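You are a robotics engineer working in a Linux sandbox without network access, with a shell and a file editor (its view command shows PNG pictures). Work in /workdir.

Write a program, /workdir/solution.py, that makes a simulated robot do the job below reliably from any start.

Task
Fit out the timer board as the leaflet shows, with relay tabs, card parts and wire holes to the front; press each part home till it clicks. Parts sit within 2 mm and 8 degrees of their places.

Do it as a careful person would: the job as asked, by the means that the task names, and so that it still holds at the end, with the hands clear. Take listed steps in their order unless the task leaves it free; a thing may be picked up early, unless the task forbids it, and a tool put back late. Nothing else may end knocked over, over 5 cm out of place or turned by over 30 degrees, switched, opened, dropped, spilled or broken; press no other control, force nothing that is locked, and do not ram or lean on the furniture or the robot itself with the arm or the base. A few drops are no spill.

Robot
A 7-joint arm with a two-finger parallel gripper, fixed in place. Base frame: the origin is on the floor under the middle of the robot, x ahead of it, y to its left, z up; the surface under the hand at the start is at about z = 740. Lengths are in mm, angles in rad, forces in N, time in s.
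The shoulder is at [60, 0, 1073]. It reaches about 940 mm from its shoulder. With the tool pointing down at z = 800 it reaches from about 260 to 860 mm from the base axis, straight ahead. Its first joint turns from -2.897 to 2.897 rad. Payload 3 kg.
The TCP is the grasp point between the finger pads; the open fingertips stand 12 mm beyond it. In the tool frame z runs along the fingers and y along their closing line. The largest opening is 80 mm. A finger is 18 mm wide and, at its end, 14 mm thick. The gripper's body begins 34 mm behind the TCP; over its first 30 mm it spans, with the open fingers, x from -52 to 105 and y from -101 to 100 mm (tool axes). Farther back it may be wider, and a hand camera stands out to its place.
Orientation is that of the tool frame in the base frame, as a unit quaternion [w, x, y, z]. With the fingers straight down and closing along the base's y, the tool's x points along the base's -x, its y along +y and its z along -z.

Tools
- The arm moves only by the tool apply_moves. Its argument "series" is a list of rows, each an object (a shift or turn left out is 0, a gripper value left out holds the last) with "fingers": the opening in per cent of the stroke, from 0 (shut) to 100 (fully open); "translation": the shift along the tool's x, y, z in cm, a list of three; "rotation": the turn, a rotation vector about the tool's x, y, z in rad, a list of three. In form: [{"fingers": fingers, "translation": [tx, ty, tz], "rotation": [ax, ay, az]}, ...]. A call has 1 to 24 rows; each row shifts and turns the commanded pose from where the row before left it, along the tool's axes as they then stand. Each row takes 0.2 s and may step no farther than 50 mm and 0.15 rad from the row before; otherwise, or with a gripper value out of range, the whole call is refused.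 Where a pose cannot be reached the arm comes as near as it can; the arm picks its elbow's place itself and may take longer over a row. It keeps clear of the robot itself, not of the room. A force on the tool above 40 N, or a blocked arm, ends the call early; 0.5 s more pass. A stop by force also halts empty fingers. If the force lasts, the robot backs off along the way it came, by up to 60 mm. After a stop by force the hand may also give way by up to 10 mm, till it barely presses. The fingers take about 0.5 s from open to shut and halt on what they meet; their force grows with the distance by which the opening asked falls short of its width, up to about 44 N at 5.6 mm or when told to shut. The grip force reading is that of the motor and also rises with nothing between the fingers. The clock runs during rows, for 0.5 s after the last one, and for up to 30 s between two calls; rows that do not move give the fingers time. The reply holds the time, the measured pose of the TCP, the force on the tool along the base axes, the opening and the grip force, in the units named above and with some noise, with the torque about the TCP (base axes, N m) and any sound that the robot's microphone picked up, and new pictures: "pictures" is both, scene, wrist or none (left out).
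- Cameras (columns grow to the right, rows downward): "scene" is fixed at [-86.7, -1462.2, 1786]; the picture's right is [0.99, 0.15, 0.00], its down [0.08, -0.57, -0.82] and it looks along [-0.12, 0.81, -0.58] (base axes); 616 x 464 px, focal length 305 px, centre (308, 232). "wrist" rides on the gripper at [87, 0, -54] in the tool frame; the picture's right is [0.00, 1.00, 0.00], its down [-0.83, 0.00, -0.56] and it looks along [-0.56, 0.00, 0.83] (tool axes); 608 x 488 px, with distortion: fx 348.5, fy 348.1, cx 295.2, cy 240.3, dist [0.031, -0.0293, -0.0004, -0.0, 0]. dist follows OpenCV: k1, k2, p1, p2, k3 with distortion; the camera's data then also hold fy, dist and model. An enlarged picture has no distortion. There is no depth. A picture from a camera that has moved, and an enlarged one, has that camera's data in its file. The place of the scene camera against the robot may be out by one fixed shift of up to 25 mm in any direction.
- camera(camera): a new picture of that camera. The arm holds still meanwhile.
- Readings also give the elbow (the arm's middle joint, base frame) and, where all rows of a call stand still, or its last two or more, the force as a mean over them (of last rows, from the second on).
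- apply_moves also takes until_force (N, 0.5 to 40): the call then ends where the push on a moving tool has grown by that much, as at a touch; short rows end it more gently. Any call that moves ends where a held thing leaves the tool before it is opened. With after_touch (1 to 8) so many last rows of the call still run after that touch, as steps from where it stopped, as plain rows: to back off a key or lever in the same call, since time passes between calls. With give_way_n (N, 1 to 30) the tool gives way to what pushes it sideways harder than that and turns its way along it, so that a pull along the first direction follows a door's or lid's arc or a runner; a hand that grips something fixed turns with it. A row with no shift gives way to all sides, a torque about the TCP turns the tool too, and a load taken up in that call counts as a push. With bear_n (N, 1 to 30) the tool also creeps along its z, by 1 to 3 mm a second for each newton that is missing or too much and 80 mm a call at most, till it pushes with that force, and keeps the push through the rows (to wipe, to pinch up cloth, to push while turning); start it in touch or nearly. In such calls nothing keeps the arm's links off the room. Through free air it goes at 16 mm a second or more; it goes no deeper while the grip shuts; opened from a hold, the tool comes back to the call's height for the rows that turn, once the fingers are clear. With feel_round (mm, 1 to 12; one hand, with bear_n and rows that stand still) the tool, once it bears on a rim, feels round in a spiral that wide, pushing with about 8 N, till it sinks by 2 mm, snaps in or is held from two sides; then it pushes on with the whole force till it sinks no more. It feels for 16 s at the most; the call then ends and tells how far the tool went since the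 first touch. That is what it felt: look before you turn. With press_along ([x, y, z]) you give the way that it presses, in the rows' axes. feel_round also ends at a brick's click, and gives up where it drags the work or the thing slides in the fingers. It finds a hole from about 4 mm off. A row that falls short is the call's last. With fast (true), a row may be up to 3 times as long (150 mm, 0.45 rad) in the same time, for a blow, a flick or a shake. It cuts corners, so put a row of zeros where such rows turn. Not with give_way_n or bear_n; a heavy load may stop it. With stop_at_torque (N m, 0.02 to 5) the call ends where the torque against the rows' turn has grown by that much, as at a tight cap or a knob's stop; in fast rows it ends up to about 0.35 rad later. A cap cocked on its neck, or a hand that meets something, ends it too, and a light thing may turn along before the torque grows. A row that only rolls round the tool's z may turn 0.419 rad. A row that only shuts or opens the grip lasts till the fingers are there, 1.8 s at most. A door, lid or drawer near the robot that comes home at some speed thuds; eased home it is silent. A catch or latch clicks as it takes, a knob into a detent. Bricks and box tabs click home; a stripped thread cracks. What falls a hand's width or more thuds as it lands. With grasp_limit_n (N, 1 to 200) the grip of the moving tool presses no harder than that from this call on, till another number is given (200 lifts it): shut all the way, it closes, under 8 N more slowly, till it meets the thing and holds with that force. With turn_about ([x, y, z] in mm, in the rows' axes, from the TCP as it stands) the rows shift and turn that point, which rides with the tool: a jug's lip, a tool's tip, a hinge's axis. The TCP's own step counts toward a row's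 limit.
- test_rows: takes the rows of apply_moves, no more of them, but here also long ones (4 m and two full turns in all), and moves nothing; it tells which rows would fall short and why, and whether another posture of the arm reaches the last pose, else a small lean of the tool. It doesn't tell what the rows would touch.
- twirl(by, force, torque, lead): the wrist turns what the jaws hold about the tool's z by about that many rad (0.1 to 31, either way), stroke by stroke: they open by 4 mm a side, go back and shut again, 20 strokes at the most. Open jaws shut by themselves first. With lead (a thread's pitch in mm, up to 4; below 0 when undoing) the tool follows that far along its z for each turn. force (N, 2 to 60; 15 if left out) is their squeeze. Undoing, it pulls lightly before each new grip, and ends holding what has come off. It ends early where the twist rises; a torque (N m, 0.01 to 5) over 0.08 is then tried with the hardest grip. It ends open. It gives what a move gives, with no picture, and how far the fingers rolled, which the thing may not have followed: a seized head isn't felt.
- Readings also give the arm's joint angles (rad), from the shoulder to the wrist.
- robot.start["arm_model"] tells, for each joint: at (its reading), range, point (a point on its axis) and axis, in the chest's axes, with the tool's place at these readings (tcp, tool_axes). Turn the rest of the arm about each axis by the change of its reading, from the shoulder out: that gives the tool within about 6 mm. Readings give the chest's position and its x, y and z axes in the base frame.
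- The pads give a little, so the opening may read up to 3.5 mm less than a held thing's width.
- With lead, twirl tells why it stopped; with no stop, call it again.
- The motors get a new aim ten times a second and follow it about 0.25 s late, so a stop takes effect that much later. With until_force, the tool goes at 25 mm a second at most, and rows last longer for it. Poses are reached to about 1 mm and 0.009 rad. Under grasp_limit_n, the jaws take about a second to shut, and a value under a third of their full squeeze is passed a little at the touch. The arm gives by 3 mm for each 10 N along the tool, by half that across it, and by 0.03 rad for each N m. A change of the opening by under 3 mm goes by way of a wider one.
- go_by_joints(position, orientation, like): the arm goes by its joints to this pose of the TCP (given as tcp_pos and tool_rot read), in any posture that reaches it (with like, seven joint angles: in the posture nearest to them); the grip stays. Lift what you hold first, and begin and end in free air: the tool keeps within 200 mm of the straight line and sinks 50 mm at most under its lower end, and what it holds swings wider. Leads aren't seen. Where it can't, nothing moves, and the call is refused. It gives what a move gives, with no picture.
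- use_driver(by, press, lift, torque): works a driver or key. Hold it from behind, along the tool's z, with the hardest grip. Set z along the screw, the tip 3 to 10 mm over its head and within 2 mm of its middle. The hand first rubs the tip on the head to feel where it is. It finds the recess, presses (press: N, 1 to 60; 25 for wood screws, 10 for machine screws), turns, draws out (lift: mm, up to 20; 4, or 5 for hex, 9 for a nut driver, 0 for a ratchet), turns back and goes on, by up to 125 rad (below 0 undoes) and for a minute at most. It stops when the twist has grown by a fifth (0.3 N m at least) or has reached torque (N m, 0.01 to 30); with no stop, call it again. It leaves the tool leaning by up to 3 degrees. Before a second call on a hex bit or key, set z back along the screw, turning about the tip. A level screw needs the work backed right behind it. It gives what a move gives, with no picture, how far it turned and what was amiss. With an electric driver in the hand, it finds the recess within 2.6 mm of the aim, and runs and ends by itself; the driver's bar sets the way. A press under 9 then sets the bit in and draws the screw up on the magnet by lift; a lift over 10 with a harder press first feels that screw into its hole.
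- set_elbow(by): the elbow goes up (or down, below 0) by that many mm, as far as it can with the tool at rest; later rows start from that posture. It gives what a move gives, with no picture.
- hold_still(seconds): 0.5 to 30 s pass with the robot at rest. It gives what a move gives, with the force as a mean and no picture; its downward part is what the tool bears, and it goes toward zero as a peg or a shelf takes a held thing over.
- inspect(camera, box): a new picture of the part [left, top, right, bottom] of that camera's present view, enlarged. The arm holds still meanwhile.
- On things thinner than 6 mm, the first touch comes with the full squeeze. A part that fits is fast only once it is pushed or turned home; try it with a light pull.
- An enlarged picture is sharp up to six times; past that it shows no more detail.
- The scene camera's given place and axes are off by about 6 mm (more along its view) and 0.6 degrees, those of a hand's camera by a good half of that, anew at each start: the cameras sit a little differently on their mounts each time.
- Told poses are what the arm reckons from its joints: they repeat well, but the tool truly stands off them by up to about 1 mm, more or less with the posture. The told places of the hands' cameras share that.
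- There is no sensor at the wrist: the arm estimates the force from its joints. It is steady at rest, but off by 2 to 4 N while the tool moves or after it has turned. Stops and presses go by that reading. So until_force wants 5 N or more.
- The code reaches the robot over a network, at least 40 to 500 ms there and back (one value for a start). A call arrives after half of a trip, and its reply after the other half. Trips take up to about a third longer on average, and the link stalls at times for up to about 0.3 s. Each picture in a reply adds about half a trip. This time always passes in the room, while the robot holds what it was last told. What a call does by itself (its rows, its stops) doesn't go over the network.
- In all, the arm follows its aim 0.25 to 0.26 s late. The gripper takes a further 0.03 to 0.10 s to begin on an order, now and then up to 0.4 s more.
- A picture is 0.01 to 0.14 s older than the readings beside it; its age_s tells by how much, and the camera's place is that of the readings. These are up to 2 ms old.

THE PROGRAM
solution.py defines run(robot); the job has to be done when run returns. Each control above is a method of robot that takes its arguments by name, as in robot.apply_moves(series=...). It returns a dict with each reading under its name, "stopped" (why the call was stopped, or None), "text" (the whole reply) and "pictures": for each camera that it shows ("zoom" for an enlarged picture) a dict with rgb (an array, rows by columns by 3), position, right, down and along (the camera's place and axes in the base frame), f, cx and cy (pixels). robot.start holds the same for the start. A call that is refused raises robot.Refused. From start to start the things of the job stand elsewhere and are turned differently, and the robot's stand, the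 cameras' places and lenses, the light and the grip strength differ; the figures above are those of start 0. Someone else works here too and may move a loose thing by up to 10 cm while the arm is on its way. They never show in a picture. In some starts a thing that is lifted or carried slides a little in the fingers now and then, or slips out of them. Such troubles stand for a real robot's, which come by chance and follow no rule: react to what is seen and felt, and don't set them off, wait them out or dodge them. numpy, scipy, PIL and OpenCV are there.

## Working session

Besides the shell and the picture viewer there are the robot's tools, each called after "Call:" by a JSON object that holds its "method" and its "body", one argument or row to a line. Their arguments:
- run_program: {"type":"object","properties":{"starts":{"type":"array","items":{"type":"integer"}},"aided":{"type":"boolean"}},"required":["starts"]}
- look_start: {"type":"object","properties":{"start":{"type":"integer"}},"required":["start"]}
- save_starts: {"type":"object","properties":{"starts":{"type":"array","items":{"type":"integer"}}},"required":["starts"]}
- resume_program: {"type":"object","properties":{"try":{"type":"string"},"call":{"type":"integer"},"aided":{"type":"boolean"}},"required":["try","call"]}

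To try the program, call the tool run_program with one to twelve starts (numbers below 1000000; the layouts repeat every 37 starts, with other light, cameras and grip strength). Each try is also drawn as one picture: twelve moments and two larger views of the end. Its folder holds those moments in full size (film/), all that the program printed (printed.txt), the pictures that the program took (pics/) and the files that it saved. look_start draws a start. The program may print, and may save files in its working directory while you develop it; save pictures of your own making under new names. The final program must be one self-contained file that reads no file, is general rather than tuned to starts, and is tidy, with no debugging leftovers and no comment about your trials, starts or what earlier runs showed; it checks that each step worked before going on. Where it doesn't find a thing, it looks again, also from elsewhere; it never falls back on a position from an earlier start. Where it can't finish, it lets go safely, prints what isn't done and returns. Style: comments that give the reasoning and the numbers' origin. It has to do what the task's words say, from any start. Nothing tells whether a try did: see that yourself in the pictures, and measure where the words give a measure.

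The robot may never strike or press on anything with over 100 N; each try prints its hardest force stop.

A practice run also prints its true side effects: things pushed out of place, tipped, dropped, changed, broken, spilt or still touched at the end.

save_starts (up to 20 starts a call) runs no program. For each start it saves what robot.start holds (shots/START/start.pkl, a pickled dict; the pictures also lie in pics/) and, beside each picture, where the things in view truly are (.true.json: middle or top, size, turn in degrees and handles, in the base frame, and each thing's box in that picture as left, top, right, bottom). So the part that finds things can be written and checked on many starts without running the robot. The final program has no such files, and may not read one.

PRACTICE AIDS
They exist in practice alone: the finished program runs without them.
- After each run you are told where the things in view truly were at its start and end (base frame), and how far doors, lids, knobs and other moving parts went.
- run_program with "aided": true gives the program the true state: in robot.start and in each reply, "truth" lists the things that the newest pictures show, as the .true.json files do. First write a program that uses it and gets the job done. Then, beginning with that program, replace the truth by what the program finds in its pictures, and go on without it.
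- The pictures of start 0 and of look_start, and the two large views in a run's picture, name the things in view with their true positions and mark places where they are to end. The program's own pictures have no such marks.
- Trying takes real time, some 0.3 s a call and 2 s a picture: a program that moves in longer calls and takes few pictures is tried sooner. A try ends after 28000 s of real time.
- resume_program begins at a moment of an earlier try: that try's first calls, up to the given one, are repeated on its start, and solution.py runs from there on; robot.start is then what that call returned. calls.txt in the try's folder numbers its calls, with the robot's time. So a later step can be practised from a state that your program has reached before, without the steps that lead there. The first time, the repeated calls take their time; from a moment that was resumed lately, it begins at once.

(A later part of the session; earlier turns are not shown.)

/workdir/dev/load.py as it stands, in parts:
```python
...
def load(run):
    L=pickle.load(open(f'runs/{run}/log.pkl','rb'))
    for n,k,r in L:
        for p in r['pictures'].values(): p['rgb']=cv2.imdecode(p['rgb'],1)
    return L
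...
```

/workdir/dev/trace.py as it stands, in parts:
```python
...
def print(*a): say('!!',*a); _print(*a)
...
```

Call:
{"method": "run_program", "body": {
  "starts": [1,4,6,8,17,21,25,33,18,5]
}}

```text
start 1: the program ran to its end; ended at 367 s after 194 calls; force stops 0; side effects: none; picture: runs/016_start1/film.png
truly, at the start (base frame, mm): finned heat sink middle [530.0, 273.0, 753.0], turned -130.0 degrees; orange push pin middle [570.0, 451.0, 760.0], turned 73.0 degrees; orange push pin middle [393.0, 414.0, 751.0], turned 47.0 degrees; red display card middle [364.0, 626.0, 770.0], turned -45.0 degrees; purple logic card middle [400.0, 662.0, 770.0], turned -45.0 degrees; cartridge fuse middle [735.0, 336.0, 756.0], turned -45.0 degrees; cartridge fuse middle [708.0, 309.0, 756.0], turned -45.0 degrees; blue relay middle [298.0, 491.0, 761.0], turned 68.0 degrees; yellow relay middle [378.0, 464.0, 761.0], turned -119.0 degrees; blue relay middle [503.0, 361.0, 761.0], turned -84.0 degrees; short terminal block middle [407.0, 352.0, 751.0], turned 35.0 degrees; medium terminal block middle [596.0, 309.0, 751.0], turned 95.0 degrees; long terminal block middle [691.0, 420.0, 751.0], turned -136.0 degrees
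truly, at the end (base frame, mm): finned heat sink middle [614.0, 445.0, 781.0], turned 135.0 degrees; orange push pin middle [593.0, 466.0, 773.0], turned -16.0 degrees; orange push pin middle [636.0, 424.0, 773.0], turned 106.0 degrees; red display card middle [364.0, 626.0, 770.0], turned -45.0 degrees; purple logic card middle [400.0, 662.0, 770.0], turned -45.0 degrees; cartridge fuse middle [735.0, 336.0, 756.0], turned -45.0 degrees; cartridge fuse middle [708.0, 309.0, 756.0], turned -45.0 degrees; blue relay middle [298.0, 491.0, 761.0], turned 68.0 degrees; yellow relay middle [378.0, 464.0, 761.0], turned -119.0 degrees; blue relay middle [503.0, 361.0, 761.0], turned -84.0 degrees; short terminal block middle [407.0, 352.0, 751.0], turned 35.0 degrees; medium terminal block middle [596.0, 309.0, 751.0], turned 95.0 degrees; long terminal block middle [691.0, 420.0, 751.0], turned -136.0 degrees; leaflet middle [695.0, 641.0, 873.0], turned -45.0 degrees; red trackball ball middle [699.0, 155.0, 764.0], turned 30.0 degrees; small white dish middle [699.0, 155.0, 750.0], turned 30.0 degrees
heat sink: it isn't where it was
All parts are fitted.

start 4: the program ran to its end; ended at 324 s after 157 calls; force stops 0; side effects: none; picture: runs/016_start4/film.png
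truly, at the start (base frame, mm): finned heat sink middle [835.0, 141.0, 753.0], turned 11.0 degrees; orange push pin middle [424.0, 652.0, 751.0], turned -167.0 degrees; orange push pin middle [597.0, 276.0, 760.0], turned -129.0 degrees; red display card middle [364.0, 484.0, 770.0], turned -45.0 degrees; purple logic card middle [400.0, 521.0, 770.0], turned -45.0 degrees; cartridge fuse middle [735.0, 194.0, 756.0], turned -45.0 degrees; cartridge fuse middle [708.0, 168.0, 756.0], turned -45.0 degrees; blue relay middle [303.0, 375.0, 761.0], turned -9.0 degrees; yellow relay middle [508.0, 192.0, 761.0], turned 22.0 degrees; blue relay middle [432.0, 241.0, 761.0], turned -38.0 degrees; short terminal block middle [617.0, 391.0, 751.0], turned 117.0 degrees; medium terminal block middle [683.0, 259.0, 751.0], turned 114.0 degrees; long terminal block middle [641.0, -15.0, 751.0], turned 19.0 degrees; leaflet middle [681.0, 504.0, 873.0], turned -46.0 degrees
truly, at the end (base frame, mm): finned heat sink middle [614.0, 303.0, 781.0], turned -45.0 degrees; orange push pin middle [636.0, 282.0, 773.0], turned -1.0 degrees; orange push pin middle [593.0, 325.0, 773.0], turned 142.0 degrees; red display card middle [364.0, 484.0, 770.0], turned -45.0 degrees; purple logic card middle [400.0, 521.0, 770.0], turned -45.0 degrees; cartridge fuse middle [735.0, 194.0, 756.0], turned -45.0 degrees; cartridge fuse middle [708.0, 168.0, 756.0], turned -45.0 degrees; blue relay middle [303.0, 375.0, 761.0], turned -9.0 degrees; yellow relay middle [508.0, 192.0, 761.0], turned 22.0 degrees; blue relay middle [432.0, 241.0, 761.0], turned -38.0 degrees; short terminal block middle [617.0, 391.0, 751.0], turned 117.0 degrees; medium terminal block middle [683.0, 259.0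, 751.0], turned 114.0 degrees; long terminal block middle [641.0, -15.0, 751.0], turned 19.0 degrees; leaflet middle [681.0, 504.0, 873.0], turned -46.0 degrees; red trackball ball middle [726.0, 8.0, 764.0], turned 50.0 degrees
All parts are fitted.

start 6: the program ran to its end; ended at 374 s after 190 calls; force stops 0; side effects: none; picture: runs/016_start6/film.png
truly, at the start (base frame, mm): finned heat sink middle [583.0, 279.0, 753.0], turned -54.0 degrees; orange push pin middle [403.0, 461.0, 751.0], turned -139.0 degrees; orange push pin middle [598.0, 534.0, 760.0], turned 155.0 degrees; red display card middle [470.0, 591.0, 770.0], turned -45.0 degrees; purple logic card middle [507.0, 627.0, 770.0], turned -45.0 degrees; cartridge fuse middle [841.0, 301.0, 756.0], turned -45.0 degrees; cartridge fuse middle [814.0, 274.0, 756.0], turned -45.0 degrees; blue relay middle [464.0, 467.0, 761.0], turned -38.0 degrees; yellow relay middle [546.0, 391.0, 761.0], turned 71.0 degrees; blue relay middle [436.0, 426.0, 761.0], turned -111.0 degrees; short terminal block middle [494.0, 331.0, 751.0], turned -110.0 degrees; long terminal block middle [639.0, 556.0, 751.0], turned 151.0 degrees
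truly, at the end (base frame, mm): finned heat sink middle [720.0, 409.0, 781.0], turned 135.0 degrees; orange push pin middle [742.0, 388.0, 773.0], turned -150.0 degrees; orange push pin middle [699.0, 431.0, 773.0], turned 49.0 degrees; red display card middle [470.0, 591.0, 770.0], turned -45.0 degrees; purple logic card middle [507.0, 627.0, 770.0], turned -45.0 degrees; cartridge fuse middle [841.0, 301.0, 756.0], turned -45.0 degrees; cartridge fuse middle [814.0, 274.0, 756.0], turned -45.0 degrees; blue relay middle [464.0, 467.0, 761.0], turned -38.0 degrees; yellow relay middle [546.0, 391.0, 761.0], turned 71.0 degrees; blue relay middle [436.0, 426.0, 761.0], turned -111.0 degrees; short terminal block middle [494.0, 331.0, 751.0], turned -110.0 degrees; medium terminal block middle [632.0, 200.0, 751.0], turned -72.0 degrees; leaflet middle [853.0, 531.0, 873.0], turned -42.0 degrees
All parts are fitted.

start 8: the program ran to its end; ended at 307 s after 154 calls; force stops 0; side effects: none; picture: runs/016_start8/film.png
truly, at the start (base frame, mm): finned heat sink middle [527.0, -301.0, 753.0], turned 22.0 degrees; orange push pin middle [624.0, -96.0, 760.0], turned -114.0 degrees; orange push pin middle [536.0, -141.0, 751.0], turned -113.0 degrees; red display card middle [650.0, 85.0, 770.0], turned -90.0 degrees; purple logic card middle [701.0, 85.0, 770.0], turned -90.0 degrees; cartridge fuse middle [707.0, -382.0, 756.0], turned -90.0 degrees; cartridge fuse middle [669.0, -382.0, 756.0], turned -90.0 degrees; blue relay middle [523.0, 5.0, 761.0], turned 105.0 degrees; yellow relay middle [540.0, -182.0, 761.0], turned -41.0 degrees; blue relay middle [555.0, -45.0, 761.0], turned -5.0 degrees; short terminal block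 middle [778.0, -355.0, 751.0], turned -23.0 degrees
truly, at the end (base frame, mm): finned heat sink middle [699.0, -220.0, 781.0], turned 90.0 degrees; orange push pin middle [699.0, -190.0, 773.0], turned 160.0 degrees; orange push pin middle [699.0, -250.0, 773.0], turned -93.0 degrees; red display card middle [650.0, 85.0, 770.0], turned -90.0 degrees; purple logic card middle [701.0, 85.0, 770.0], turned -90.0 degrees; cartridge fuse middle [707.0, -382.0, 756.0], turned -90.0 degrees; cartridge fuse middle [669.0, -382.0, 756.0], turned -90.0 degrees; blue relay middle [523.0, 5.0, 761.0], turned 105.0 degrees; yellow relay middle [540.0, -182.0, 761.0], turned -41.0 degrees; blue relay middle [555.0, -45.0, 761.0], turned -5.0 degrees; short terminal block middle [778.0, -355.0, 751.0], turned -23.0 degrees; medium terminal block middle [759.0, -454.0, 751.0], turned 24.0 degrees; long terminal block middle [557.0, -401.0, 756.0], turned -166.0 degrees; leaflet middle [877.0, -94.0, 873.0], turned -92.0 degrees; red trackball ball middle [553.0, -503.0, 764.0], turned -11.0 degrees
All parts are fitted.

start 17: the program ran to its end; ended at 371 s after 213 calls; force stops 0; side effects: none; picture: runs/016_start17/film.png
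truly, at the start (base frame, mm): finned heat sink middle [441.0, 280.0, 753.0], turned -113.0 degrees; orange push pin middle [369.0, 723.0, 751.0], turned -12.0 degrees; orange push pin middle [360.0, 636.0, 760.0], turned -48.0 degrees; red display card middle [188.0, 732.0, 770.0], turned -45.0 degrees; purple logic card middle [224.0, 768.0, 770.0], turned -45.0 degrees; cartridge fuse middle [558.0, 442.0, 756.0], turned -45.0 degrees; cartridge fuse middle [531.0, 415.0, 756.0], turned -45.0 degrees; blue relay middle [101.0, 606.0, 761.0], turned -166.0 degrees; yellow relay middle [245.0, 474.0, 761.0], turned 73.0 degrees; blue relay middle [145.0, 577.0, 761.0], turned 13.0 degrees; short terminal block middle [319.0, 459.0, 751.0], turned 152.0 degrees; medium terminal block middle [388.0, 344.0, 751.0], turned 62.0 degrees; long terminal block middle [543.0, 521.0, 751.0], turned 120.0 degrees; red trackball ball middle [577.0, 277.0, 764.0], turned 49.0 degrees; small white dish middle [577.0, 277.0, 750.0], turned 49.0 degrees; leaflet middle [548.0, 724.0, 873.0], turned -45.0 degrees
truly, at the end (base frame, mm): finned heat sink middle [438.0, 551.0, 781.0], turned -45.0 degrees; orange push pin middle [417.0, 572.0, 773.0], turned -104.0 degrees; orange push pin middle [459.0, 530.0, 773.0], turned -1.0 degrees; red display card middle [188.0, 732.0, 770.0], turned -45.0 degrees; purple logic card middle [224.0, 768.0, 770.0], turned -45.0 degrees; cartridge fuse middle [558.0, 442.0, 756.0], turned -45.0 degrees; cartridge fuse middle [531.0, 415.0, 756.0], turned -45.0 degrees; blue relay middle [101.0, 606.0, 761.0], turned -166.0 degrees; yellow relay middle [245.0, 474.0, 761.0], turned 73.0 degrees; blue relay middle [145.0, 577.0, 761.0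], turned 13.0 degrees; short terminal block middle [319.0, 459.0, 751.0], turned 152.0 degrees; medium terminal block middle [388.0, 344.0, 751.0], turned 62.0 degrees; long terminal block middle [543.0, 521.0, 751.0], turned 120.0 degrees; leaflet middle [548.0, 724.0, 873.0], turned -45.0 degrees
All parts are fitted.

start 21: the program ran to its end; ended at 286 s after 173 calls; force stops 0; side effects: none; picture: runs/016_start21/film.png
truly, at the start (base frame, mm): finned heat sink middle [543.0, 230.0, 753.0], turned 122.0 degrees; orange push pin middle [519.0, 436.0, 760.0], turned 57.0 degrees; orange push pin middle [351.0, 470.0, 751.0], turned 176.0 degrees; red display card middle [329.0, 661.0, 770.0], turned -45.0 degrees; purple logic card middle [365.0, 697.0, 770.0], turned -45.0 degrees; cartridge fuse middle [699.0, 371.0, 756.0], turned -45.0 degrees; cartridge fuse middle [672.0, 344.0, 756.0], turned -45.0 degrees; blue relay middle [384.0, 415.0, 761.0], turned -28.0 degrees; yellow relay middle [464.0, 307.0, 761.0], turned -72.0 degrees; blue relay middle [319.0, 515.0, 761.0], turned -51.0 degrees; short terminal block middle [633.0, 527.0, 751.0], turned 116.0 degrees; medium terminal block middle [601.0, 363.0, 751.0], turned 50.0 degrees; long terminal block middle [733.0, 405.0, 751.0], turned -109.0 degrees; red trackball ball middle [678.0, 177.0, 764.0], turned 53.0 degrees
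truly, at the end (base frame, mm): finned heat sink middle [579.0, 480.0, 781.0], turned -45.0 degrees; orange push pin middle [558.0, 501.0, 773.0], turned 148.0 degrees; orange push pin middle [600.0, 459.0, 773.0], turned -48.0 degrees; red display card middle [329.0, 661.0, 770.0], turned -45.0 degrees; purple logic card middle [365.0, 697.0, 770.0], turned -45.0 degrees; cartridge fuse middle [699.0, 371.0, 756.0], turned -45.0 degrees; cartridge fuse middle [672.0, 344.0, 756.0], turned -45.0 degrees; blue relay middle [384.0, 415.0, 761.0], turned -28.0 degrees; yellow relay middle [464.0, 307.0, 761.0], turned -72.0 degrees; blue relay middle [319.0, 515.0, 761.0], turned -51.0 degrees; medium terminal block middle [601.0, 363.0, 751.0], turned 50.0 degrees; long terminal block middle [733.0, 405.0, 751.0], turned -109.0 degrees; leaflet middle [671.0, 667.0, 873.0], turned -45.0 degrees
push pin: the hand met something on its way down
All parts are fitted.

start 25: the program ran to its end; ended at 269 s after 181 calls; force stops 0; side effects: none; picture: runs/016_start25/film.png
truly, at the start (base frame, mm): finned heat sink middle [559.0, 100.0, 753.0], turned -1.0 degrees; orange push pin middle [432.0, 390.0, 760.0], turned -11.0 degrees; orange push pin middle [286.0, 392.0, 751.0], turned 70.0 degrees; red display card middle [294.0, 555.0, 770.0], turned -45.0 degrees; purple logic card middle [330.0, 591.0, 770.0], turned -45.0 degrees; cartridge fuse middle [664.0, 265.0, 756.0], turned -45.0 degrees; cartridge fuse middle [637.0, 238.0, 756.0], turned -45.0 degrees; blue relay middle [211.0, 429.0, 761.0], turned 8.0 degrees; yellow relay middle [406.0, 325.0, 761.0], turned 49.0 degrees; blue relay middle [310.0, 349.0, 761.0],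 turned -22.0 degrees; short terminal block middle [580.0, 272.0, 751.0], turned 141.0 degrees; medium terminal block middle [440.0, 214.0, 751.0], turned -49.0 degrees; long terminal block middle [614.0, 377.0, 754.0], turned -163.0 degrees; leaflet middle [629.0, 562.0, 873.0], turned -47.0 degrees
truly, at the end (base frame, mm): finned heat sink middle [544.0, 374.0, 781.0], turned 135.0 degrees; orange push pin middle [523.0, 395.0, 773.0], turned -99.0 degrees; orange push pin middle [565.0, 353.0, 773.0], turned 120.0 degrees; red display card middle [294.0, 555.0, 770.0], turned -45.0 degrees; purple logic card middle [330.0, 591.0, 770.0], turned -45.0 degrees; cartridge fuse middle [664.0, 265.0, 756.0], turned -45.0 degrees; cartridge fuse middle [637.0, 238.0, 756.0], turned -45.0 degrees; blue relay middle [211.0, 429.0, 761.0], turned 8.0 degrees; yellow relay middle [406.0, 325.0, 761.0], turned 49.0 degrees; blue relay middle [310.0, 349.0, 761.0], turned -22.0 degrees; short terminal block middle [580.0, 272.0, 751.0], turned 141.0 degrees; medium terminal block middle [440.0, 214.0, 751.0], turned -49.0 degrees; long terminal block middle [614.0, 377.0, 754.0], turned -163.0 degrees; leaflet middle [629.0, 562.0, 873.0], turned -47.0 degrees
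All parts are fitted.

start 33: the program ran to its end; ended at 271 s after 160 calls; force stops 0; side effects: none; picture: runs/016_start33/film.png
truly, at the start (base frame, mm): finned heat sink middle [675.0, 116.0, 753.0], turned -144.0 degrees; orange push pin middle [448.0, 379.0, 751.0], turned -160.0 degrees; orange push pin middle [622.0, 358.0, 760.0], turned -93.0 degrees; red display card middle [435.0, 555.0, 770.0], turned -45.0 degrees; cartridge fuse middle [805.0, 265.0, 756.0], turned -45.0 degrees; cartridge fuse middle [779.0, 238.0, 756.0], turned -45.0 degrees; blue relay middle [402.0, 400.0, 761.0], turned 70.0 degrees; yellow relay middle [492.0, 288.0, 761.0], turned 47.0 degrees; blue relay middle [429.0, 337.0, 761.0], turned -55.0 degrees; short terminal block middle [491.0, 359.0, 751.0], turned -75.0 degrees; medium terminal block middle [545.0, 215.0, 751.0], turned 78.0 degrees; long terminal block middle [578.0, 189.0, 751.0], turned 53.0 degrees
truly, at the end (base frame, mm): finned heat sink middle [685.0, 374.0, 781.0], turned -45.0 degrees; orange push pin middle [706.0, 353.0, 773.0], turned -147.0 degrees; orange push pin middle [664.0, 395.0, 773.0], turned -91.0 degrees; red display card middle [435.0, 555.0, 770.0], turned -45.0 degrees; purple logic card middle [471.0, 591.0, 770.0], turned -45.0 degrees; cartridge fuse middle [805.0, 265.0, 756.0], turned -45.0 degrees; cartridge fuse middle [779.0, 238.0, 756.0], turned -45.0 degrees; blue relay middle [402.0, 400.0, 761.0], turned 70.0 degrees; yellow relay middle [492.0, 288.0, 761.0], turned 47.0 degrees; blue relay middle [429.0, 337.0, 761.0], turned -55.0 degrees; short terminal block middle [491.0, 359.0, 751.0], turned -75.0 degrees; medium terminal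 block middle [545.0, 215.0, 751.0], turned 78.0 degrees; long terminal block middle [578.0, 189.0, 751.0], turned 53.0 degrees; leaflet middle [796.0, 527.0, 873.0], turned -41.0 degrees; red trackball ball middle [840.0, 132.0, 764.0], turned 53.0 degrees
All parts are fitted.

start 18: the program ran to its end; ended at 356 s after 185 calls; force stops 0; side effects: none; picture: runs/016_start18/film.png
truly, at the start (base frame, mm): finned heat sink middle [591.0, 128.0, 753.0], turned 34.0 degrees; orange push pin middle [447.0, 440.0, 751.0], turned 46.0 degrees; orange push pin middle [404.0, 468.0, 756.0], turned -120.0 degrees; red display card middle [435.0, 484.0, 770.0], turned -45.0 degrees; purple logic card middle [471.0, 521.0, 770.0], turned -45.0 degrees; cartridge fuse middle [805.0, 194.0, 756.0], turned -45.0 degrees; cartridge fuse middle [779.0, 168.0, 756.0], turned -45.0 degrees; blue relay middle [409.0, 289.0, 761.0], turned -67.0 degrees; yellow relay middle [512.0, 185.0, 761.0], turned 161.0 degrees; blue relay middle [482.0, 253.0, 761.0], turned -75.0 degrees; short terminal block middle [836.0, 88.0, 751.0], turned 52.0 degrees; long terminal block middle [682.0, 163.0, 751.0], turned -89.0 degrees
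truly, at the end (base frame, mm): finned heat sink middle [686.0, 303.0, 781.0], turned -45.0 degrees; orange push pin middle [706.0, 282.0, 773.0], turned -176.0 degrees; orange push pin middle [664.0, 325.0, 773.0], turned 147.0 degrees; red display card middle [435.0, 484.0, 770.0], turned -45.0 degrees; purple logic card middle [471.0, 521.0, 770.0], turned -45.0 degrees; cartridge fuse middle [805.0, 194.0, 756.0], turned -45.0 degrees; cartridge fuse middle [779.0, 168.0, 756.0], turned -45.0 degrees; blue relay middle [409.0, 289.0, 761.0], turned -67.0 degrees; yellow relay middle [512.0, 185.0, 761.0], turned 161.0 degrees; blue relay middle [482.0, 253.0, 761.0], turned -75.0 degrees; short terminal block middle [836.0, 88.0, 751.0], turned 52.0 degrees; medium terminal block middle [647.0, 70.0, 751.0], turned -175.0 degrees; long terminal block middle [682.0, 163.0, 751.0], turned -89.0 degrees; leaflet middle [728.0, 521.0, 873.0], turned -48.0 degrees; red trackball ball middle [797.0, 23.0, 764.0], turned 27.0 degrees; small white dish middle [797.0, 23.0, 750.0], turned 27.0 degrees
heat sink: it isn't where it was
All parts are fitted.

start 5: the program ran to its end; ended at 293 s after 162 calls; force stops 0; side effects: none; picture: runs/016_start5/film.png
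truly, at the start (base frame, mm): finned heat sink middle [546.0, 282.0, 753.0], turned -14.0 degrees; orange push pin middle [495.0, 529.0, 757.0], turned -112.0 degrees; orange push pin middle [512.0, 443.0, 760.0], turned -169.0 degrees; red display card middle [400.0, 591.0, 770.0], turned -45.0 degrees; purple logic card middle [436.0, 627.0, 770.0], turned -45.0 degrees; cartridge fuse middle [770.0, 301.0, 756.0], turned -45.0 degrees; cartridge fuse middle [743.0, 274.0, 756.0], turned -45.0 degrees; blue relay middle [398.0, 412.0, 761.0], turned 36.0 degrees; yellow relay middle [500.0, 365.0, 761.0], turned 171.0 degrees; blue relay middle [455.0, 389.0, 761.0], turned -21.0 degrees; short terminal block middle [661.0, 138.0, 751.0], turned -83.0 degrees; long terminal block middle [853.0, 335.0, 751.0], turned -102.0 degrees; leaflet middle [691.0, 612.0, 873.0], turned -39.0 degrees
truly, at the end (base frame, mm): finned heat sink middle [650.0, 410.0, 781.0], turned 135.0 degrees; orange push pin middle [671.0, 388.0, 773.0], turned -119.0 degrees; orange push pin middle [629.0, 431.0, 773.0], turned 100.0 degrees; red display card middle [400.0, 591.0, 770.0], turned -45.0 degrees; purple logic card middle [436.0, 627.0, 770.0], turned -45.0 degrees; cartridge fuse middle [770.0, 301.0, 756.0], turned -45.0 degrees; cartridge fuse middle [743.0, 274.0, 756.0], turned -45.0 degrees; blue relay middle [398.0, 412.0, 761.0], turned 36.0 degrees; yellow relay middle [500.0, 365.0, 761.0], turned 171.0 degrees; blue relay middle [455.0, 389.0, 761.0], turned -21.0 degrees; short terminal block middle [661.0, 138.0, 751.0], turned -83.0 degrees; medium terminal block middle [653.0, 211.0, 756.0], turned 150.0 degrees; long terminal block middle [853.0, 335.0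, 751.0], turned -102.0 degrees; leaflet middle [691.0, 612.0, 873.0], turned -39.0 degrees; red trackball ball middle [763.0, 119.0, 764.0], turned 54.0 degrees
All parts are fitted.
```

```bash
cd /workdir; for s in 1 18 17 21; do echo == $s; sed -n '/bearings/,$p' runs/016_start$s/trace.txt | cut -c1-175; done; for s in 25 33; do cp runs/016_start$s/scene.pkl scenes/$s.pkl; done; ./py - <<'EOF'
import pickle,numpy as np
for s in (1, 4, 6, 8, 17, 21, 25, 33, 5):
    L=pickle.load(open(f'runs/016_start{s}/log.pkl','rb'))
    print(s,[int(np.hypot(*r['force'][:2])) for n,k,r in L if r['tag']=='pick push pin' and 'force' in r and r['finger_gap']<13 and n=='apply_moves'])
EOF
```

```text
== 1
[80] bearings [535.8 462.8 740.8] leaflet [-10.5 142.7   0. ] yaw -0 tilt 0 parts 14 missing [] cpu 27
[80] MOVE heat sink own 0.0 final w 36 [ 0.  0. 20.] pick h 95 lean 0 put h -180 lean 0 cpu 1
[86] examine heat sink [0.87] heat sink [ 104.5 -132.3    0.4] yaw 93 tilt 0
[86] !! heat sink: it isn't where it was
[86] MOVE heat sink own 0.0 final w 36 [ 0.  0. 20.] pick h 93 lean 0 put h 0 lean 0 cpu 0
[95]   picked share 0.83 [-0.3 -0.  -0. ] gap 35.5 q [ 0.6  0.5 -0.   2.2  0.   0.4 -0.3]
[97]   in hand [0.8, 0.8, 0.71, 0.8] [-0.1  0.1 -0. ] [-0.2  0.4  0. ]
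[106]   HOME board 0.75 [-0.3  0.4  0.8] pushes 1 dz 0.9 
[106] MOVE push pin own 0.9 SLIDE to [129.4   5.8  33.5] final w 13 [-5.  0. 25.] pick h 90 lean 0 put h 0 lean 0 cpu 5
[161]   slid True [127.7   5.4  33.5]
[162]   picked share 0.86 [0.3 0.6 0. ] gap 11.8 q [ 0.6  0.8  0.   1.6 -0.   0.7 -0.2]
[164]   in hand [0.83, 0.83, 0.78, 0.71] [ 0.6  0.2 -0.4] [-0.1 -0.1  0. ]
[173]   HOME board 0.72 [0.  0.4 0.8] pushes 1 dz 0.9 snap
[173] MOVE push pin own 0.4 final w 13 [ 0.   0.  26.5] pick h 118 lean 1 put h -180 lean 0 cpu 0
[180]   picked share 0.88 [-0.3 -0.4 -0.1] gap 11.2 q [ 0.7  0.5  0.2  2.3 -0.2  0.4 -0.3]
[182]   in hand [0.67, 0.79, 0.79, 0.7] [-1.3 -0.3  2.5] [ 0.6 -7.1  0. ]
[184]   in hand [0.79, 0.79, 0.6, 0.57] [ 0.2 -0.  -0.1] [0.5 0.5 0.1]
[193]   HOME board 0.63 [-0.2  0.2  0.7] pushes 1 dz 0.8 snap
[194] !! All parts are fitted.
[194] cpu 43 MB 158
== 18
[69] bearings [606.7 323.3 740.5] leaflet [-59.  131.7   0. ] yaw -3 tilt 0 parts 14 missing [] cpu 23
[69] MOVE heat sink own 0.0 final w 36 [ 0.  0. 20.] pick h 79 lean 0 put h 0 lean 0 cpu 2
[76] examine heat sink [0.86] heat sink [  81.6 -137.8   -0.2] yaw 80 tilt 0
[76] !! heat sink: it isn't where it was
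[76] MOVE heat sink own 0.0 final w 36 [ 0.  0. 20.] pick h 80 lean 0 put h 0 lean 0 cpu 0
[85]   picked share 0.81 [-0.2 -0.4  0.1] gap 35.5 q [ 0.5  0.5 -0.2  2.3  0.2  0.4 -0.5]
[87]   in hand [0.79, 0.79, 0.62, 0.79] [ 0.2  0.2 -0.3] [-0.1  0.2  0.1]
[94]   HOME board 0.86 [-0.2  0.4  0.3] pushes 1 dz 0.3 
[94] MOVE push pin own 0.4 final w 13 [ 0.   0.  26.5] pick h 95 lean 1 put h 0 lean 0 cpu 2
[104]   picked share 0.95 [-0.3 -0.2  0. ] gap 11.8 q [ 1.   0.6 -0.1  2.1  0.1  0.5  0. ]
[106]   in hand [0.77, 0.77, 0.6, 0.63] [-0.1  0.3 -0.1] [-0.1 -0.1  0. ]
[115]   HOME board 0.81 [0.  0.4 0.3] pushes 1 dz -1.3 snap
[115] MOVE push pin own 0.3 ROUGH to [-338.5 -149.8    6.6] yaw -179 tilt 90 w 23 [ 8.8 -1.6 11.5] pick h 90 lean 10 put h 90 lean 10 cpu 6
[124]   picked share 0.86 [-0.1 -0.4 -0.1] gap 22.1 q [ 0.9  0.6 -0.1  2.2  0.1  0.2 -0. ]
[136] examine orange [0.92] push pin [-338.6 -149.1    6.2] yaw -179 tilt 90
[136] MOVE push pin own 1.3 to [-257.   -65.1   11.2] yaw 75 tilt 0 w 13 [-9.6  0.  24.6] pick h -179 lean 50 put h 75 lean 40 cpu 5
[150]   picked share 1.00 [-0.5 -0.  -0. ] gap 11.5 q [ 1.5  0.7 -0.1  1.9 -0.7  1.2 -0.5]
[152]   in hand [0.33, 0.36, 0.33, 0.31] [ 0.6  0.1 -0.4] [-0.   1.1  0. ]
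[162] examine orange [0.98] push pin [-257.1  -65.2    7.3] yaw -169 tilt 1
[162] MOVE push pin own 0.4 final w 13 [ 0.   0.  26.5] pick h -79 lean 1 put h -180 lean 0 cpu 0
[175]   picked share 1.00 [ 0.6 -0.2  0.1] gap 11.8 q [ 0.8  0.5  0.1  2.2 -0.1  0.5 -3.1]
[177]   in hand [0.9, 0.9, 0.74, 0.7] [ 0.2  0.2 -0.3] [ 0.   0.6 -0. ]
[184]   HOME board 0.80 [-0.6  0.8  0.5] pushes 1 dz 0.2 snap
[185] !! All parts are fitted.
[185] cpu 47 MB 162
== 17
[93] bearings [357.6 571.4 739. ] leaflet [ 25.5 148.8   0. ] yaw 0 tilt 0 parts 14 missing [] cpu 36
[93] MOVE heat sink own 0.0 final w 36 [ 0.  0. 20.] pick h 112 lean 0 put h -180 lean 0 cpu 4
[102]   picked share 0.80 [ 0.3 -0.3  0.3] gap 35.7 q [ 0.7  0.4 -0.   2.5  0.   0.3 -0.5]
[104]   in hand [0.82, 0.82, 0.82, 0.66] [ 0.5 -0.1 -0.3] [-0.2  0.3 -0. ]
[111]   HOME board 0.69 [-0.7  0.6 -0. ] pushes 1 dz 0.1 
[111] MOVE push pin own 1.8 SLIDE to [-129.3   31.2   33.5] to [-257.   -65.1   11.2] yaw 45 tilt 0 w 13 [-7.5  0.  25. ] pick h 90 lean 0 put h 45 lean 0 cpu 7
[158]   slid True [-129.    30.8   33.5]
[159]   picked share 0.89 [ 0.5 -0.8 -0.1] gap 11.8 q [ 1.3  0.9 -0.   1.4  0.   0.8  0.5]
[161]   in hand [0.97, 0.97, 0.96, 0.78] [-0.2 -0.1  0.4] [ 0.  -1.6  0. ]
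[172] examine orange [0.98] push pin [-257.7  -65.1    7.6] yaw 74 tilt 0
[172] MOVE push pin own 0.4 final w 13 [ 0.   0.  26.5] pick h 92 lean 0 put h 0 lean 0 cpu 1
[185]   picked share 0.85 [-0.1 -0.4 -0. ] gap 11.8 q [ 1.2  1.2 -0.   0.9  0.   1.1  0.3]
[187]   in hand [0.76, 0.76, 0.56, 0.75] [-0.2 -0.1 -0.3] [-0.  -0.5 -0. ]
[193]   HOME board 0.76 [ 0.2 -0.5  0. ] pushes 1 dz 0.2 snap
[193] MOVE push pin own 0.4 final w 13 [ 0.   0.  26.5] pick h 89 lean 0 put h -180 lean 0 cpu 1
[201]   picked share 0.95 [-0.2 -0.6 -0.1] gap 11.8 q [ 1.5  0.9  0.   1.5 -0.   0.8  0.7]
[203]   in hand [0.84, 0.69, 0.84, 0.59] [-0.2 -0.   0.3] [-0.1 -0.7  0. ]
[212]   HOME board 0.63 [-0.2  0.2 -0. ] pushes 1 dz 0.5 snap
[213] !! All parts are fitted.
[213] cpu 56 MB 176
== 21
[68] bearings [500.5 498.4 740.2] leaflet [  2.  145.5   0. ] yaw 0 tilt 0 parts 14 missing [] cpu 23
[68] MOVE heat sink own 0.0 final w 36 [ 0.  0. 20.] pick h 167 lean 1 put h 0 lean 0 cpu 2
[81]   picked share 0.58 [ 0.6 -0.1  0.7] gap 35.7 q [ 0.3  0.5  0.1  2.3 -0.1  0.4 -1.6]
[84]   in hand [0.83, 0.83, 0.83, 0.83] [ 0.3  0.3 -0.5] [ 0.  -0.1 -0. ]
[90]   HOME board 0.76 [0.  0.4 0.1] pushes 1 dz 0.0 
[90] MOVE push pin own 0.1 SLIDE to [129.3 -31.9  33.5] final w 13 [ 0.  0. 25.] pick h 90 lean 0 put h 0 lean 0 cpu 0
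[99] examine orange [0.98] push pin [ 58.8 -32.    8.5] yaw 0 tilt 0
[99] !! push pin: the hand met something on its way down
[99] MOVE push pin own 0.1 SLIDE to [129.8 -32.   33.5] final w 13 [ 0.  0. 25.] pick h -90 lean 0 put h 0 lean 0 cpu 0
[141]   slid True [127.8 -32.6  33.5]
[142]   picked share 0.81 [0.9 0.  0. ] gap 11.7 q [ 0.2  0.7  0.4  1.8 -0.5  0.7 -3. ]
[145]   in hand [0.85, 0.85, 0.85, 0.69] [0.3 0.2 0. ] [ 0.3 -0.7  0. ]
[154]   HOME board 0.69 [0.4 0.4 0. ] pushes 1 dz 0.3 snap
[154] MOVE push pin own 0.4 final w 13 [ 0.   0.  26.5] pick h 43 lean 1 put h -180 lean 0 cpu 0
[160]   picked share 0.86 [-0.3  0.3 -0.1] gap 11.7 q [ 1.3  0.5 -0.2  2.2  0.2  0.4  0.9]
[163]   in hand [0.94, 0.94, 0.69, 0.94] [-0.1  0.4 -0.3] [-0.1  0.5  0. ]
[172]   HOME board 0.65 [-0.   0.4  0.3] pushes 1 dz 0.4 snap
[173] !! All parts are fitted.
[173] cpu 32 MB 165
1 [1, 3, 6, 8, 12, 10, 11, 11, 13, 10, 13, 9, 10, 11, 12, 10, 10, 11, 12, 10, 9, 10, 11, 10, 11, 11, 11, 11, 12, 10, 10, 11, 10, 10, 12, 10, 10, 10, 10, 11, 10, 9, 10, 1, 1, 0, 0, 1, 2, 1]
4 [0, 4, 7, 8, 10, 12, 12, 13, 12, 13, 11, 11, 14, 12, 11, 14, 11, 1, 1, 1, 1, 1, 1, 1]
6 [1, 7, 10, 13, 11, 11, 11, 11, 10, 0, 1, 0, 1, 1, 1]
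8 [1, 6, 9, 9, 12, 13, 13, 12, 11, 12, 12, 12, 14, 13, 13, 14, 14, 14, 14, 14, 13, 13, 14, 14, 13, 12, 2, 1, 0, 0, 0, 0, 1]
17 [1, 7, 12, 12, 13, 12, 12, 13, 14, 10, 13, 12, 12, 14, 13, 13, 13, 14, 14, 12, 13, 12, 12, 14, 13, 16, 15, 16, 13, 13, 13, 13, 13, 13, 14, 12, 11, 7, 0, 2, 1, 0, 1, 1, 1, 0]
21 [2, 3, 7, 9, 11, 12, 11, 14, 13, 14, 12, 11, 12, 10, 11, 12, 11, 11, 13, 12, 12, 13, 10, 13, 11, 11, 10, 12, 1, 1, 1, 0, 1, 1]
25 [2, 4, 9, 12, 14, 15, 14, 15, 14, 14, 15, 15, 16, 14, 16, 15, 17, 14, 15, 15, 14, 14, 14, 13, 14, 15, 14, 17, 15, 15, 15, 15, 15, 15, 13, 14, 14, 15, 14, 15, 17, 15, 15, 14, 1, 0, 0, 2, 0, 0]
33 [3, 8, 15, 14, 17, 17, 16, 16, 17, 14, 16, 18, 16, 19, 18, 17, 18, 16, 16, 17, 18, 16, 14, 0, 1, 3, 2, 1, 1, 1]
5 [1, 3, 6, 8, 10, 10, 10, 11, 12, 12, 12, 12, 12, 12, 12, 12, 12, 12, 12, 13, 12, 12, 11, 12, 11, 12, 12, 12, 12, 12, 12, 13, 0, 0, 0, 1, 1, 0]
```

```bash
cd /workdir && ls && wc -l src/*.py && cat build
```

```text
__pycache__
build
dev
pics
py
runs
scenes
shots
solution.py
src
start0
tmp
  185 src/10_geometry.py
  170 src/20_models.py
  298 src/30_vision.py
  187 src/40_arm.py
  105 src/50_bench.py
  355 src/60_scene.py
  304 src/70_plan.py
  267 src/80_job.py
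 1871 total
#!/bin/bash
cd /workdir
if [ "$1" = final ]; then cat src/*.py > solution.py; else cat src/*.py dev/rec.py dev/trace.py > solution.py; [ -n "$1" ] && echo "$1" >> solution.py; fi
python3 -m py_compile solution.py
```

```bash
cd /workdir && cat src/80_job.py
```

```text
# ---------------------------------------------------------------------------------------------
# The job
# ---------------------------------------------------------------------------------------------
class Job:
    def __init__(self, arm):
        self.arm, self.scene, self.surveys, self.grip = arm, Scene(arm), 0, None
        self.scene.get_bearings()

    def fit_part(self, steps):
        """Do the first of the steps left. Each round acts on what is seen then, whatever went before."""
        name, troubles, self.surveys = steps[0][0].name, 0, 0
        for _ in range(20):
            tool = None
            try:
                move = self.next_move(steps)
                if move is None:
                    break
                tool = move.start @ move.grip.tool
                self.pick(move)
                tool = move.end @ move.grip.tool
                if move.final:
                    return self.press_home(move.end)
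                self.set_down(move.end)
            except Trouble as trouble:
                print(f"{name}: {trouble}")
                self.free_hand()
                troubles += 1
                if troubles == 7:
                    break
                if tool is not None:
                    self.scene.mishaps.append(tool)
                if troubles % 2 == 0:       # something may have been put in the way
                    self.scene.take_stock(self.scene.survey(troubles // 2 - 1))
        raise Trouble(f"the {name} couldn't be found, taken or pressed home")

    def next_move(self, steps):
        """What to move next: the step's part or one that has to make way. Looks round if need be."""
        scene, (kind, seat) = self.scene, steps[0]
        goal = scene.board @ pose(seat)
        move = plan_ahead(scene, steps)
        while move is None:
            wanted = sorted(scene.loose(kind), key=lambda part: norm(part.frame - goal))
            for part in wanted:
                if move is None and all(Obstacles(other.solids).clearance(kind.solids, goal) > 2
                                        for other in scene.loose() if other is not part):
                    move = plan(scene, part, goal)
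            for part in wanted:
                move = move or plan_clearing(scene, part, goal)
            for part in wanted:             # only where no square grip gets at it
                if move is None and taking_cost(scene, scene.obstacles([part]), part) == np.inf:
                    move = plan_aside(scene, part, rough=True)
            if move or self.surveys == 4:
                break
            scene.parts = [part for part in scene.parts if part not in wanted]
            scene.take_stock(scene.survey(self.surveys))
            self.surveys += 1
        return move

    # -- picking

    def pick(self, move):
        arm, scene, part, grip = self.arm, self.scene, move.part, move.grip
        part.frame, self.grip = move.start, grip
        scene.travel(shifted(part.frame @ grip.tool, 30 * Z), opening=grip.opening)
        # A last look, from the posture of the grasp: the part may have been moved meanwhile.
        shot = arm.zoom(part.middle, part.kind.size + 30)
        share, frame = refine([shot], part.kind, part.frame, [1.5, 1.5, 0.3, 0.01, 0.01, 0.05],
                              (2, 1, 0.5, 0.6), scene.around(part.middle, [part]))
        if share < 0.45 or norm(carry(frame, part.kind.middle) - part.middle) > 4:
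            self.look_again(part)
            raise Trouble("it isn't where it was")
        part.frame = frame
        tool = frame @ grip.tool
        arm.settle(shifted(tool, 20 * Z))
        if arm.shift(-20 * Z, step=3, until_force=8, rest=1) and arm.tool[2, 3] > tool[2, 3] + 1.5:
            arm.shift(30 * Z)
            self.look_again(part)
            raise Trouble("the hand met something on its way down")
        arm.settle(tool)
        if grip.cost > SHALLOW and not grip.rough and move.route is None:             # take what depth there is: the fingertips may rest on a rim
            arm.shift(-2 * Z, step=1, rest=1)
        arm.follow([], opening=0, rest=1)
        if not self.holds():
            arm.follow([], opening=grip.opening, rest=1)
            arm.shift(30 * Z, step=8)
            self.look_again(part)
            raise Trouble("the fingers didn't close on it squarely")
        # The pads centre and square the part; only its place along their faces stays as it was.
        miss = (inv(arm.tool) @ tool)[:3, 3]
        scene.held, scene.in_hand = part, shifted(inv(grip.tool), miss * (1, 0, 1))
        free = move.route is None or self.slide(move.route)
        if not free or arm.shift(20 * Z, step=4, until_force=25) or not self.holds():
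            self.let_go()
            self.look_again(part)
            raise Trouble("it didn't come up with the hand")

    def slide(self, route):
        """Draw the held pin along a route. Returns whether it got to the end.

        It takes up to 17 N to slide, and the arm yields 0.35 mm to each N. So each step aims that
        far ahead of where the hand is, and 3 mm more, in the direction that the route goes on.
        """
        arm, reached = self.arm, [-9] * 4
        while self.holds():
            here = arm.tool[:3, 3]
            reached.append(norm(route - here, axis=1).argmin())
            if reached[-1] > len(route) - 4 or reached[-1] < reached[-5] + 2:
                break
            way, lag = (route[min(reached[-1] + 4, len(route) - 1)] - here) * (1, 1, 0), (arm.aim[:3, 3] - here) * (1, 1, 0)
            if arm.follow([shifted(arm.aim, way / norm(way) * min(norm(lag) + 3, 10) - lag)]):
                break
        arm.shift((arm.tool - arm.aim)[:3, 3] * (1, 1, 0))
        return reached[-1] > len(route) - 4

    def holds(self):
        """The pads give, so the opening reads 0.7 to 1.8 mm less than the width held."""
        width = self.grip.width
        return (0.4 if self.grip.rough else max(width - 2.8, 0.4)) < self.arm.gap < width + 0.5 + 3 * self.grip.rough

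    def look_again(self, part):
        scene = self.scene
        scene.parts.remove(part)
        scene.examine(part.middle, [kind for kind in KINDS if kind is part.kind or kind.hue and kind.hue == part.kind.hue])

    # -- placing

    def see_in_hand(self):
        """Measure the held part's pose in the hand, where it may have slid down or swung."""
        arm, scene, kind = self.arm, self.scene, self.scene.held.kind
        if not self.holds():
            raise Trouble("it has slipped in the fingers")
        middle = carry(scene.in_hand, kind.middle)
        centred = shifted(scene.in_hand, -carry(scene.in_hand, kind.hold[3] * Z) * Y)
        shot = arm.zoom(carry(arm.tool, middle), kind.size + 25)
        blockers, down = scene.around(carry(arm.tool, middle)), shot.tool[:3, :3].T @ -Z * (1, 0, 1)

        def match(guess, reaches):
            def place(values, _):
                return shot.tool @ turned_about(middle, values[3:]) @ shifted(guess, values[:3])
            values, share = fit([shot], kind.solids, place, [0.7, 0.5, 1, 0.01, 0.04, 0.01], reaches, blockers)
            return share, inv(shot.tool) @ place(values, shot)

        guesses = [shifted(turned_about(4 * Z, swung * Y) @ centred, slid * down)
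                   for slid in np.arange(-2, 13, 2) for swung in (-0.3, -0.15, 0, 0.15, 0.3)]
        guesses += [shifted(centred, aside * X) for aside in (-6, -4, -2, 2, 4, 6)]
        likely = sorted((match(guess, (1.2,)) for guess in guesses), key=first, reverse=True)[:3]
        share, seen = match(centred, (1.5, 0.8, 0.4, 0.5))
        share, seen = max([(share + 0.05, seen)] + [match(guess, (1.5, 0.8, 0.4, 0.5)) for _, guess in likely],
                          key=first)
        if share < 0.2:
            raise Trouble("it can't be made out in the fingers")
        scene.in_hand = seen

    def hover(self, goal):
        """Hold the part over a pose, checked by eye. Returns the tool's pose for the part to be there."""
        arm, scene = self.arm, self.scene
        for _ in range(3):
            planned = goal @ inv(scene.in_hand)
            scene.travel(shifted(planned, 22 * Z))
            if not self.grip.rough:
                self.see_in_hand()
            tool, obstacles = goal @ inv(scene.in_hand), scene.obstacles()
            if (obstacles.clearance(HAND, tool) < 1
                    or obstacles.clearance(finger_solids(self.grip.opening - 2), tool) < -1):
                raise Trouble("as it is held now, the hand would be in the way")
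            if norm(turn_vector(tool @ inv(planned))) < 0.1:
                break
        return tool

    def press_home(self, goal):
        arm, scene, part = self.arm, self.scene, self.scene.held
        for _ in range(2):
            tool = self.hover(goal)
            # The arm's own error varies by up to 1 mm with its posture; the board as seen from here shows it.
            blockers = [solid for other in scene.parts if other is not part for solid in other.solids]
            blockers += moved(part.kind.solids, arm.tool @ scene.in_hand)
            here = pose(goal[:3, 3])
            values, share = fit([arm.look()], moved(BOARD, inv(here) @ scene.board), lambda v, _: nudged(here, v),
                                [0.7, 0.7, 0.5, 0.002, 0.002, 0.003], (1.5, 1, 0.6, 0.6), blockers)
            tool = shifted(tool, values[:3] * (share > 0.3))
            arm.settle(shifted(tool, 13 * Z))
            arm.sounds = ""
            # The catches give at 10 to 20 N, and the arm yields 1 mm to each 2 N. A harder push
            # follows only where the part has gone into its socket, not where it stands on the rim.
            arm.shift(-25 * Z, step=1.2, until_force=9 if part.kind is SINK else 21)
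            if part.kind is not SINK and "snap" not in arm.sounds and arm.tool[2, 3] < tool[2, 3] + 6.5:
                arm.shift(-20 * Z, step=1.2, until_force=30)
            short = arm.tool[2, 3] - tool[2, 3]
            arm.shift(max(arm.tool[2, 3] - arm.aim[2, 3] - 1, 0) * Z, step=3, rest=1)
            # The heat sink has no catch: it is home once it has sunk into its 5 mm deep frame.
            if short < 2 if part.kind is SINK else "snap" in arm.sounds:
                self.let_go()
                part.frame, part.seated = goal, True
                return
            print(f"{part.kind.name}: no click, {short:.1f} mm short")
            arm.shift((22 - short) * Z, step=3)
        raise Trouble("it doesn't click home")

    def set_down(self, goal):
        arm, part = self.arm, self.scene.held
        tool = self.hover(goal)
        arm.settle(shifted(tool, 12 * Z))
        arm.shift(-13 * Z, step=1.2, until_force=6, rest=1)
        if arm.tool[2, 3] > tool[2, 3] + 3:
            arm.shift(20 * Z, step=4)
            raise Trouble("it met something as it was set down")
        self.let_go()
        self.look_again(part)

    def let_go(self):
        arm, scene = self.arm, self.scene
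        if arm.gap > 0.4:
            scene.held.frame = arm.tool @ scene.in_hand
        scene.held = None
        arm.follow([], opening=self.grip.opening, rest=1)
        arm.shift(30 * Z, step=8)

    def free_hand(self):
        """After trouble: leave what the fingers still hold on a free spot, lowered until it touches."""
        arm, scene, part = self.arm, self.scene, self.scene.held
        if part is None:
            return
        self.grip = Grip(inv(scene.in_hand), arm.gap + 1, rough=self.grip.rough)
        if arm.gap > 0.4:
            try:
                _, goal = cheapest_rest(scene, part, [self.grip])
                if goal is not None:
                    return self.set_down(goal)
            except Trouble as trouble:
                print(f"{part.kind.name}: {trouble}")
        if scene.held is None:
            return
        if arm.gap > 0.4:
            spot = carry(scene.board, free_spots(scene, scene.obstacles(), 1)[0])
            scene.travel(pose(spot + 75 * Z, tool_rotation(heading_of(scene.board) + np.pi)))
            arm.shift(-65 * Z, step=3, until_force=6)
            self.let_go()
            self.look_again(part)
        else:
            scene.parts.remove(part)
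            scene.held = None
            arm.follow([], opening=OPEN / 2, rest=1)

    def withdraw(self):
        """Hand empty, open, and well above the board."""
        self.free_hand()
        self.scene.look_at((0, -40, 35), 0, 0.2, 350)


def run(robot):
    job, steps = None, list(STEPS)
    try:
        job = Job(Arm(robot))
        while steps:
            job.fit_part(steps)
            steps.pop(0)
    except (Trouble, robot.Refused) as trouble:
        print(f"Stopped: {trouble}. Not fitted: {', '.join(kind.name for kind, _ in steps)}.")
    try:
        if job:
            job.withdraw()
    except (Trouble, robot.Refused) as trouble:
        print(f"The hand couldn't be withdrawn: {trouble}.")
    if not steps:
        print("All parts are fitted.")
```

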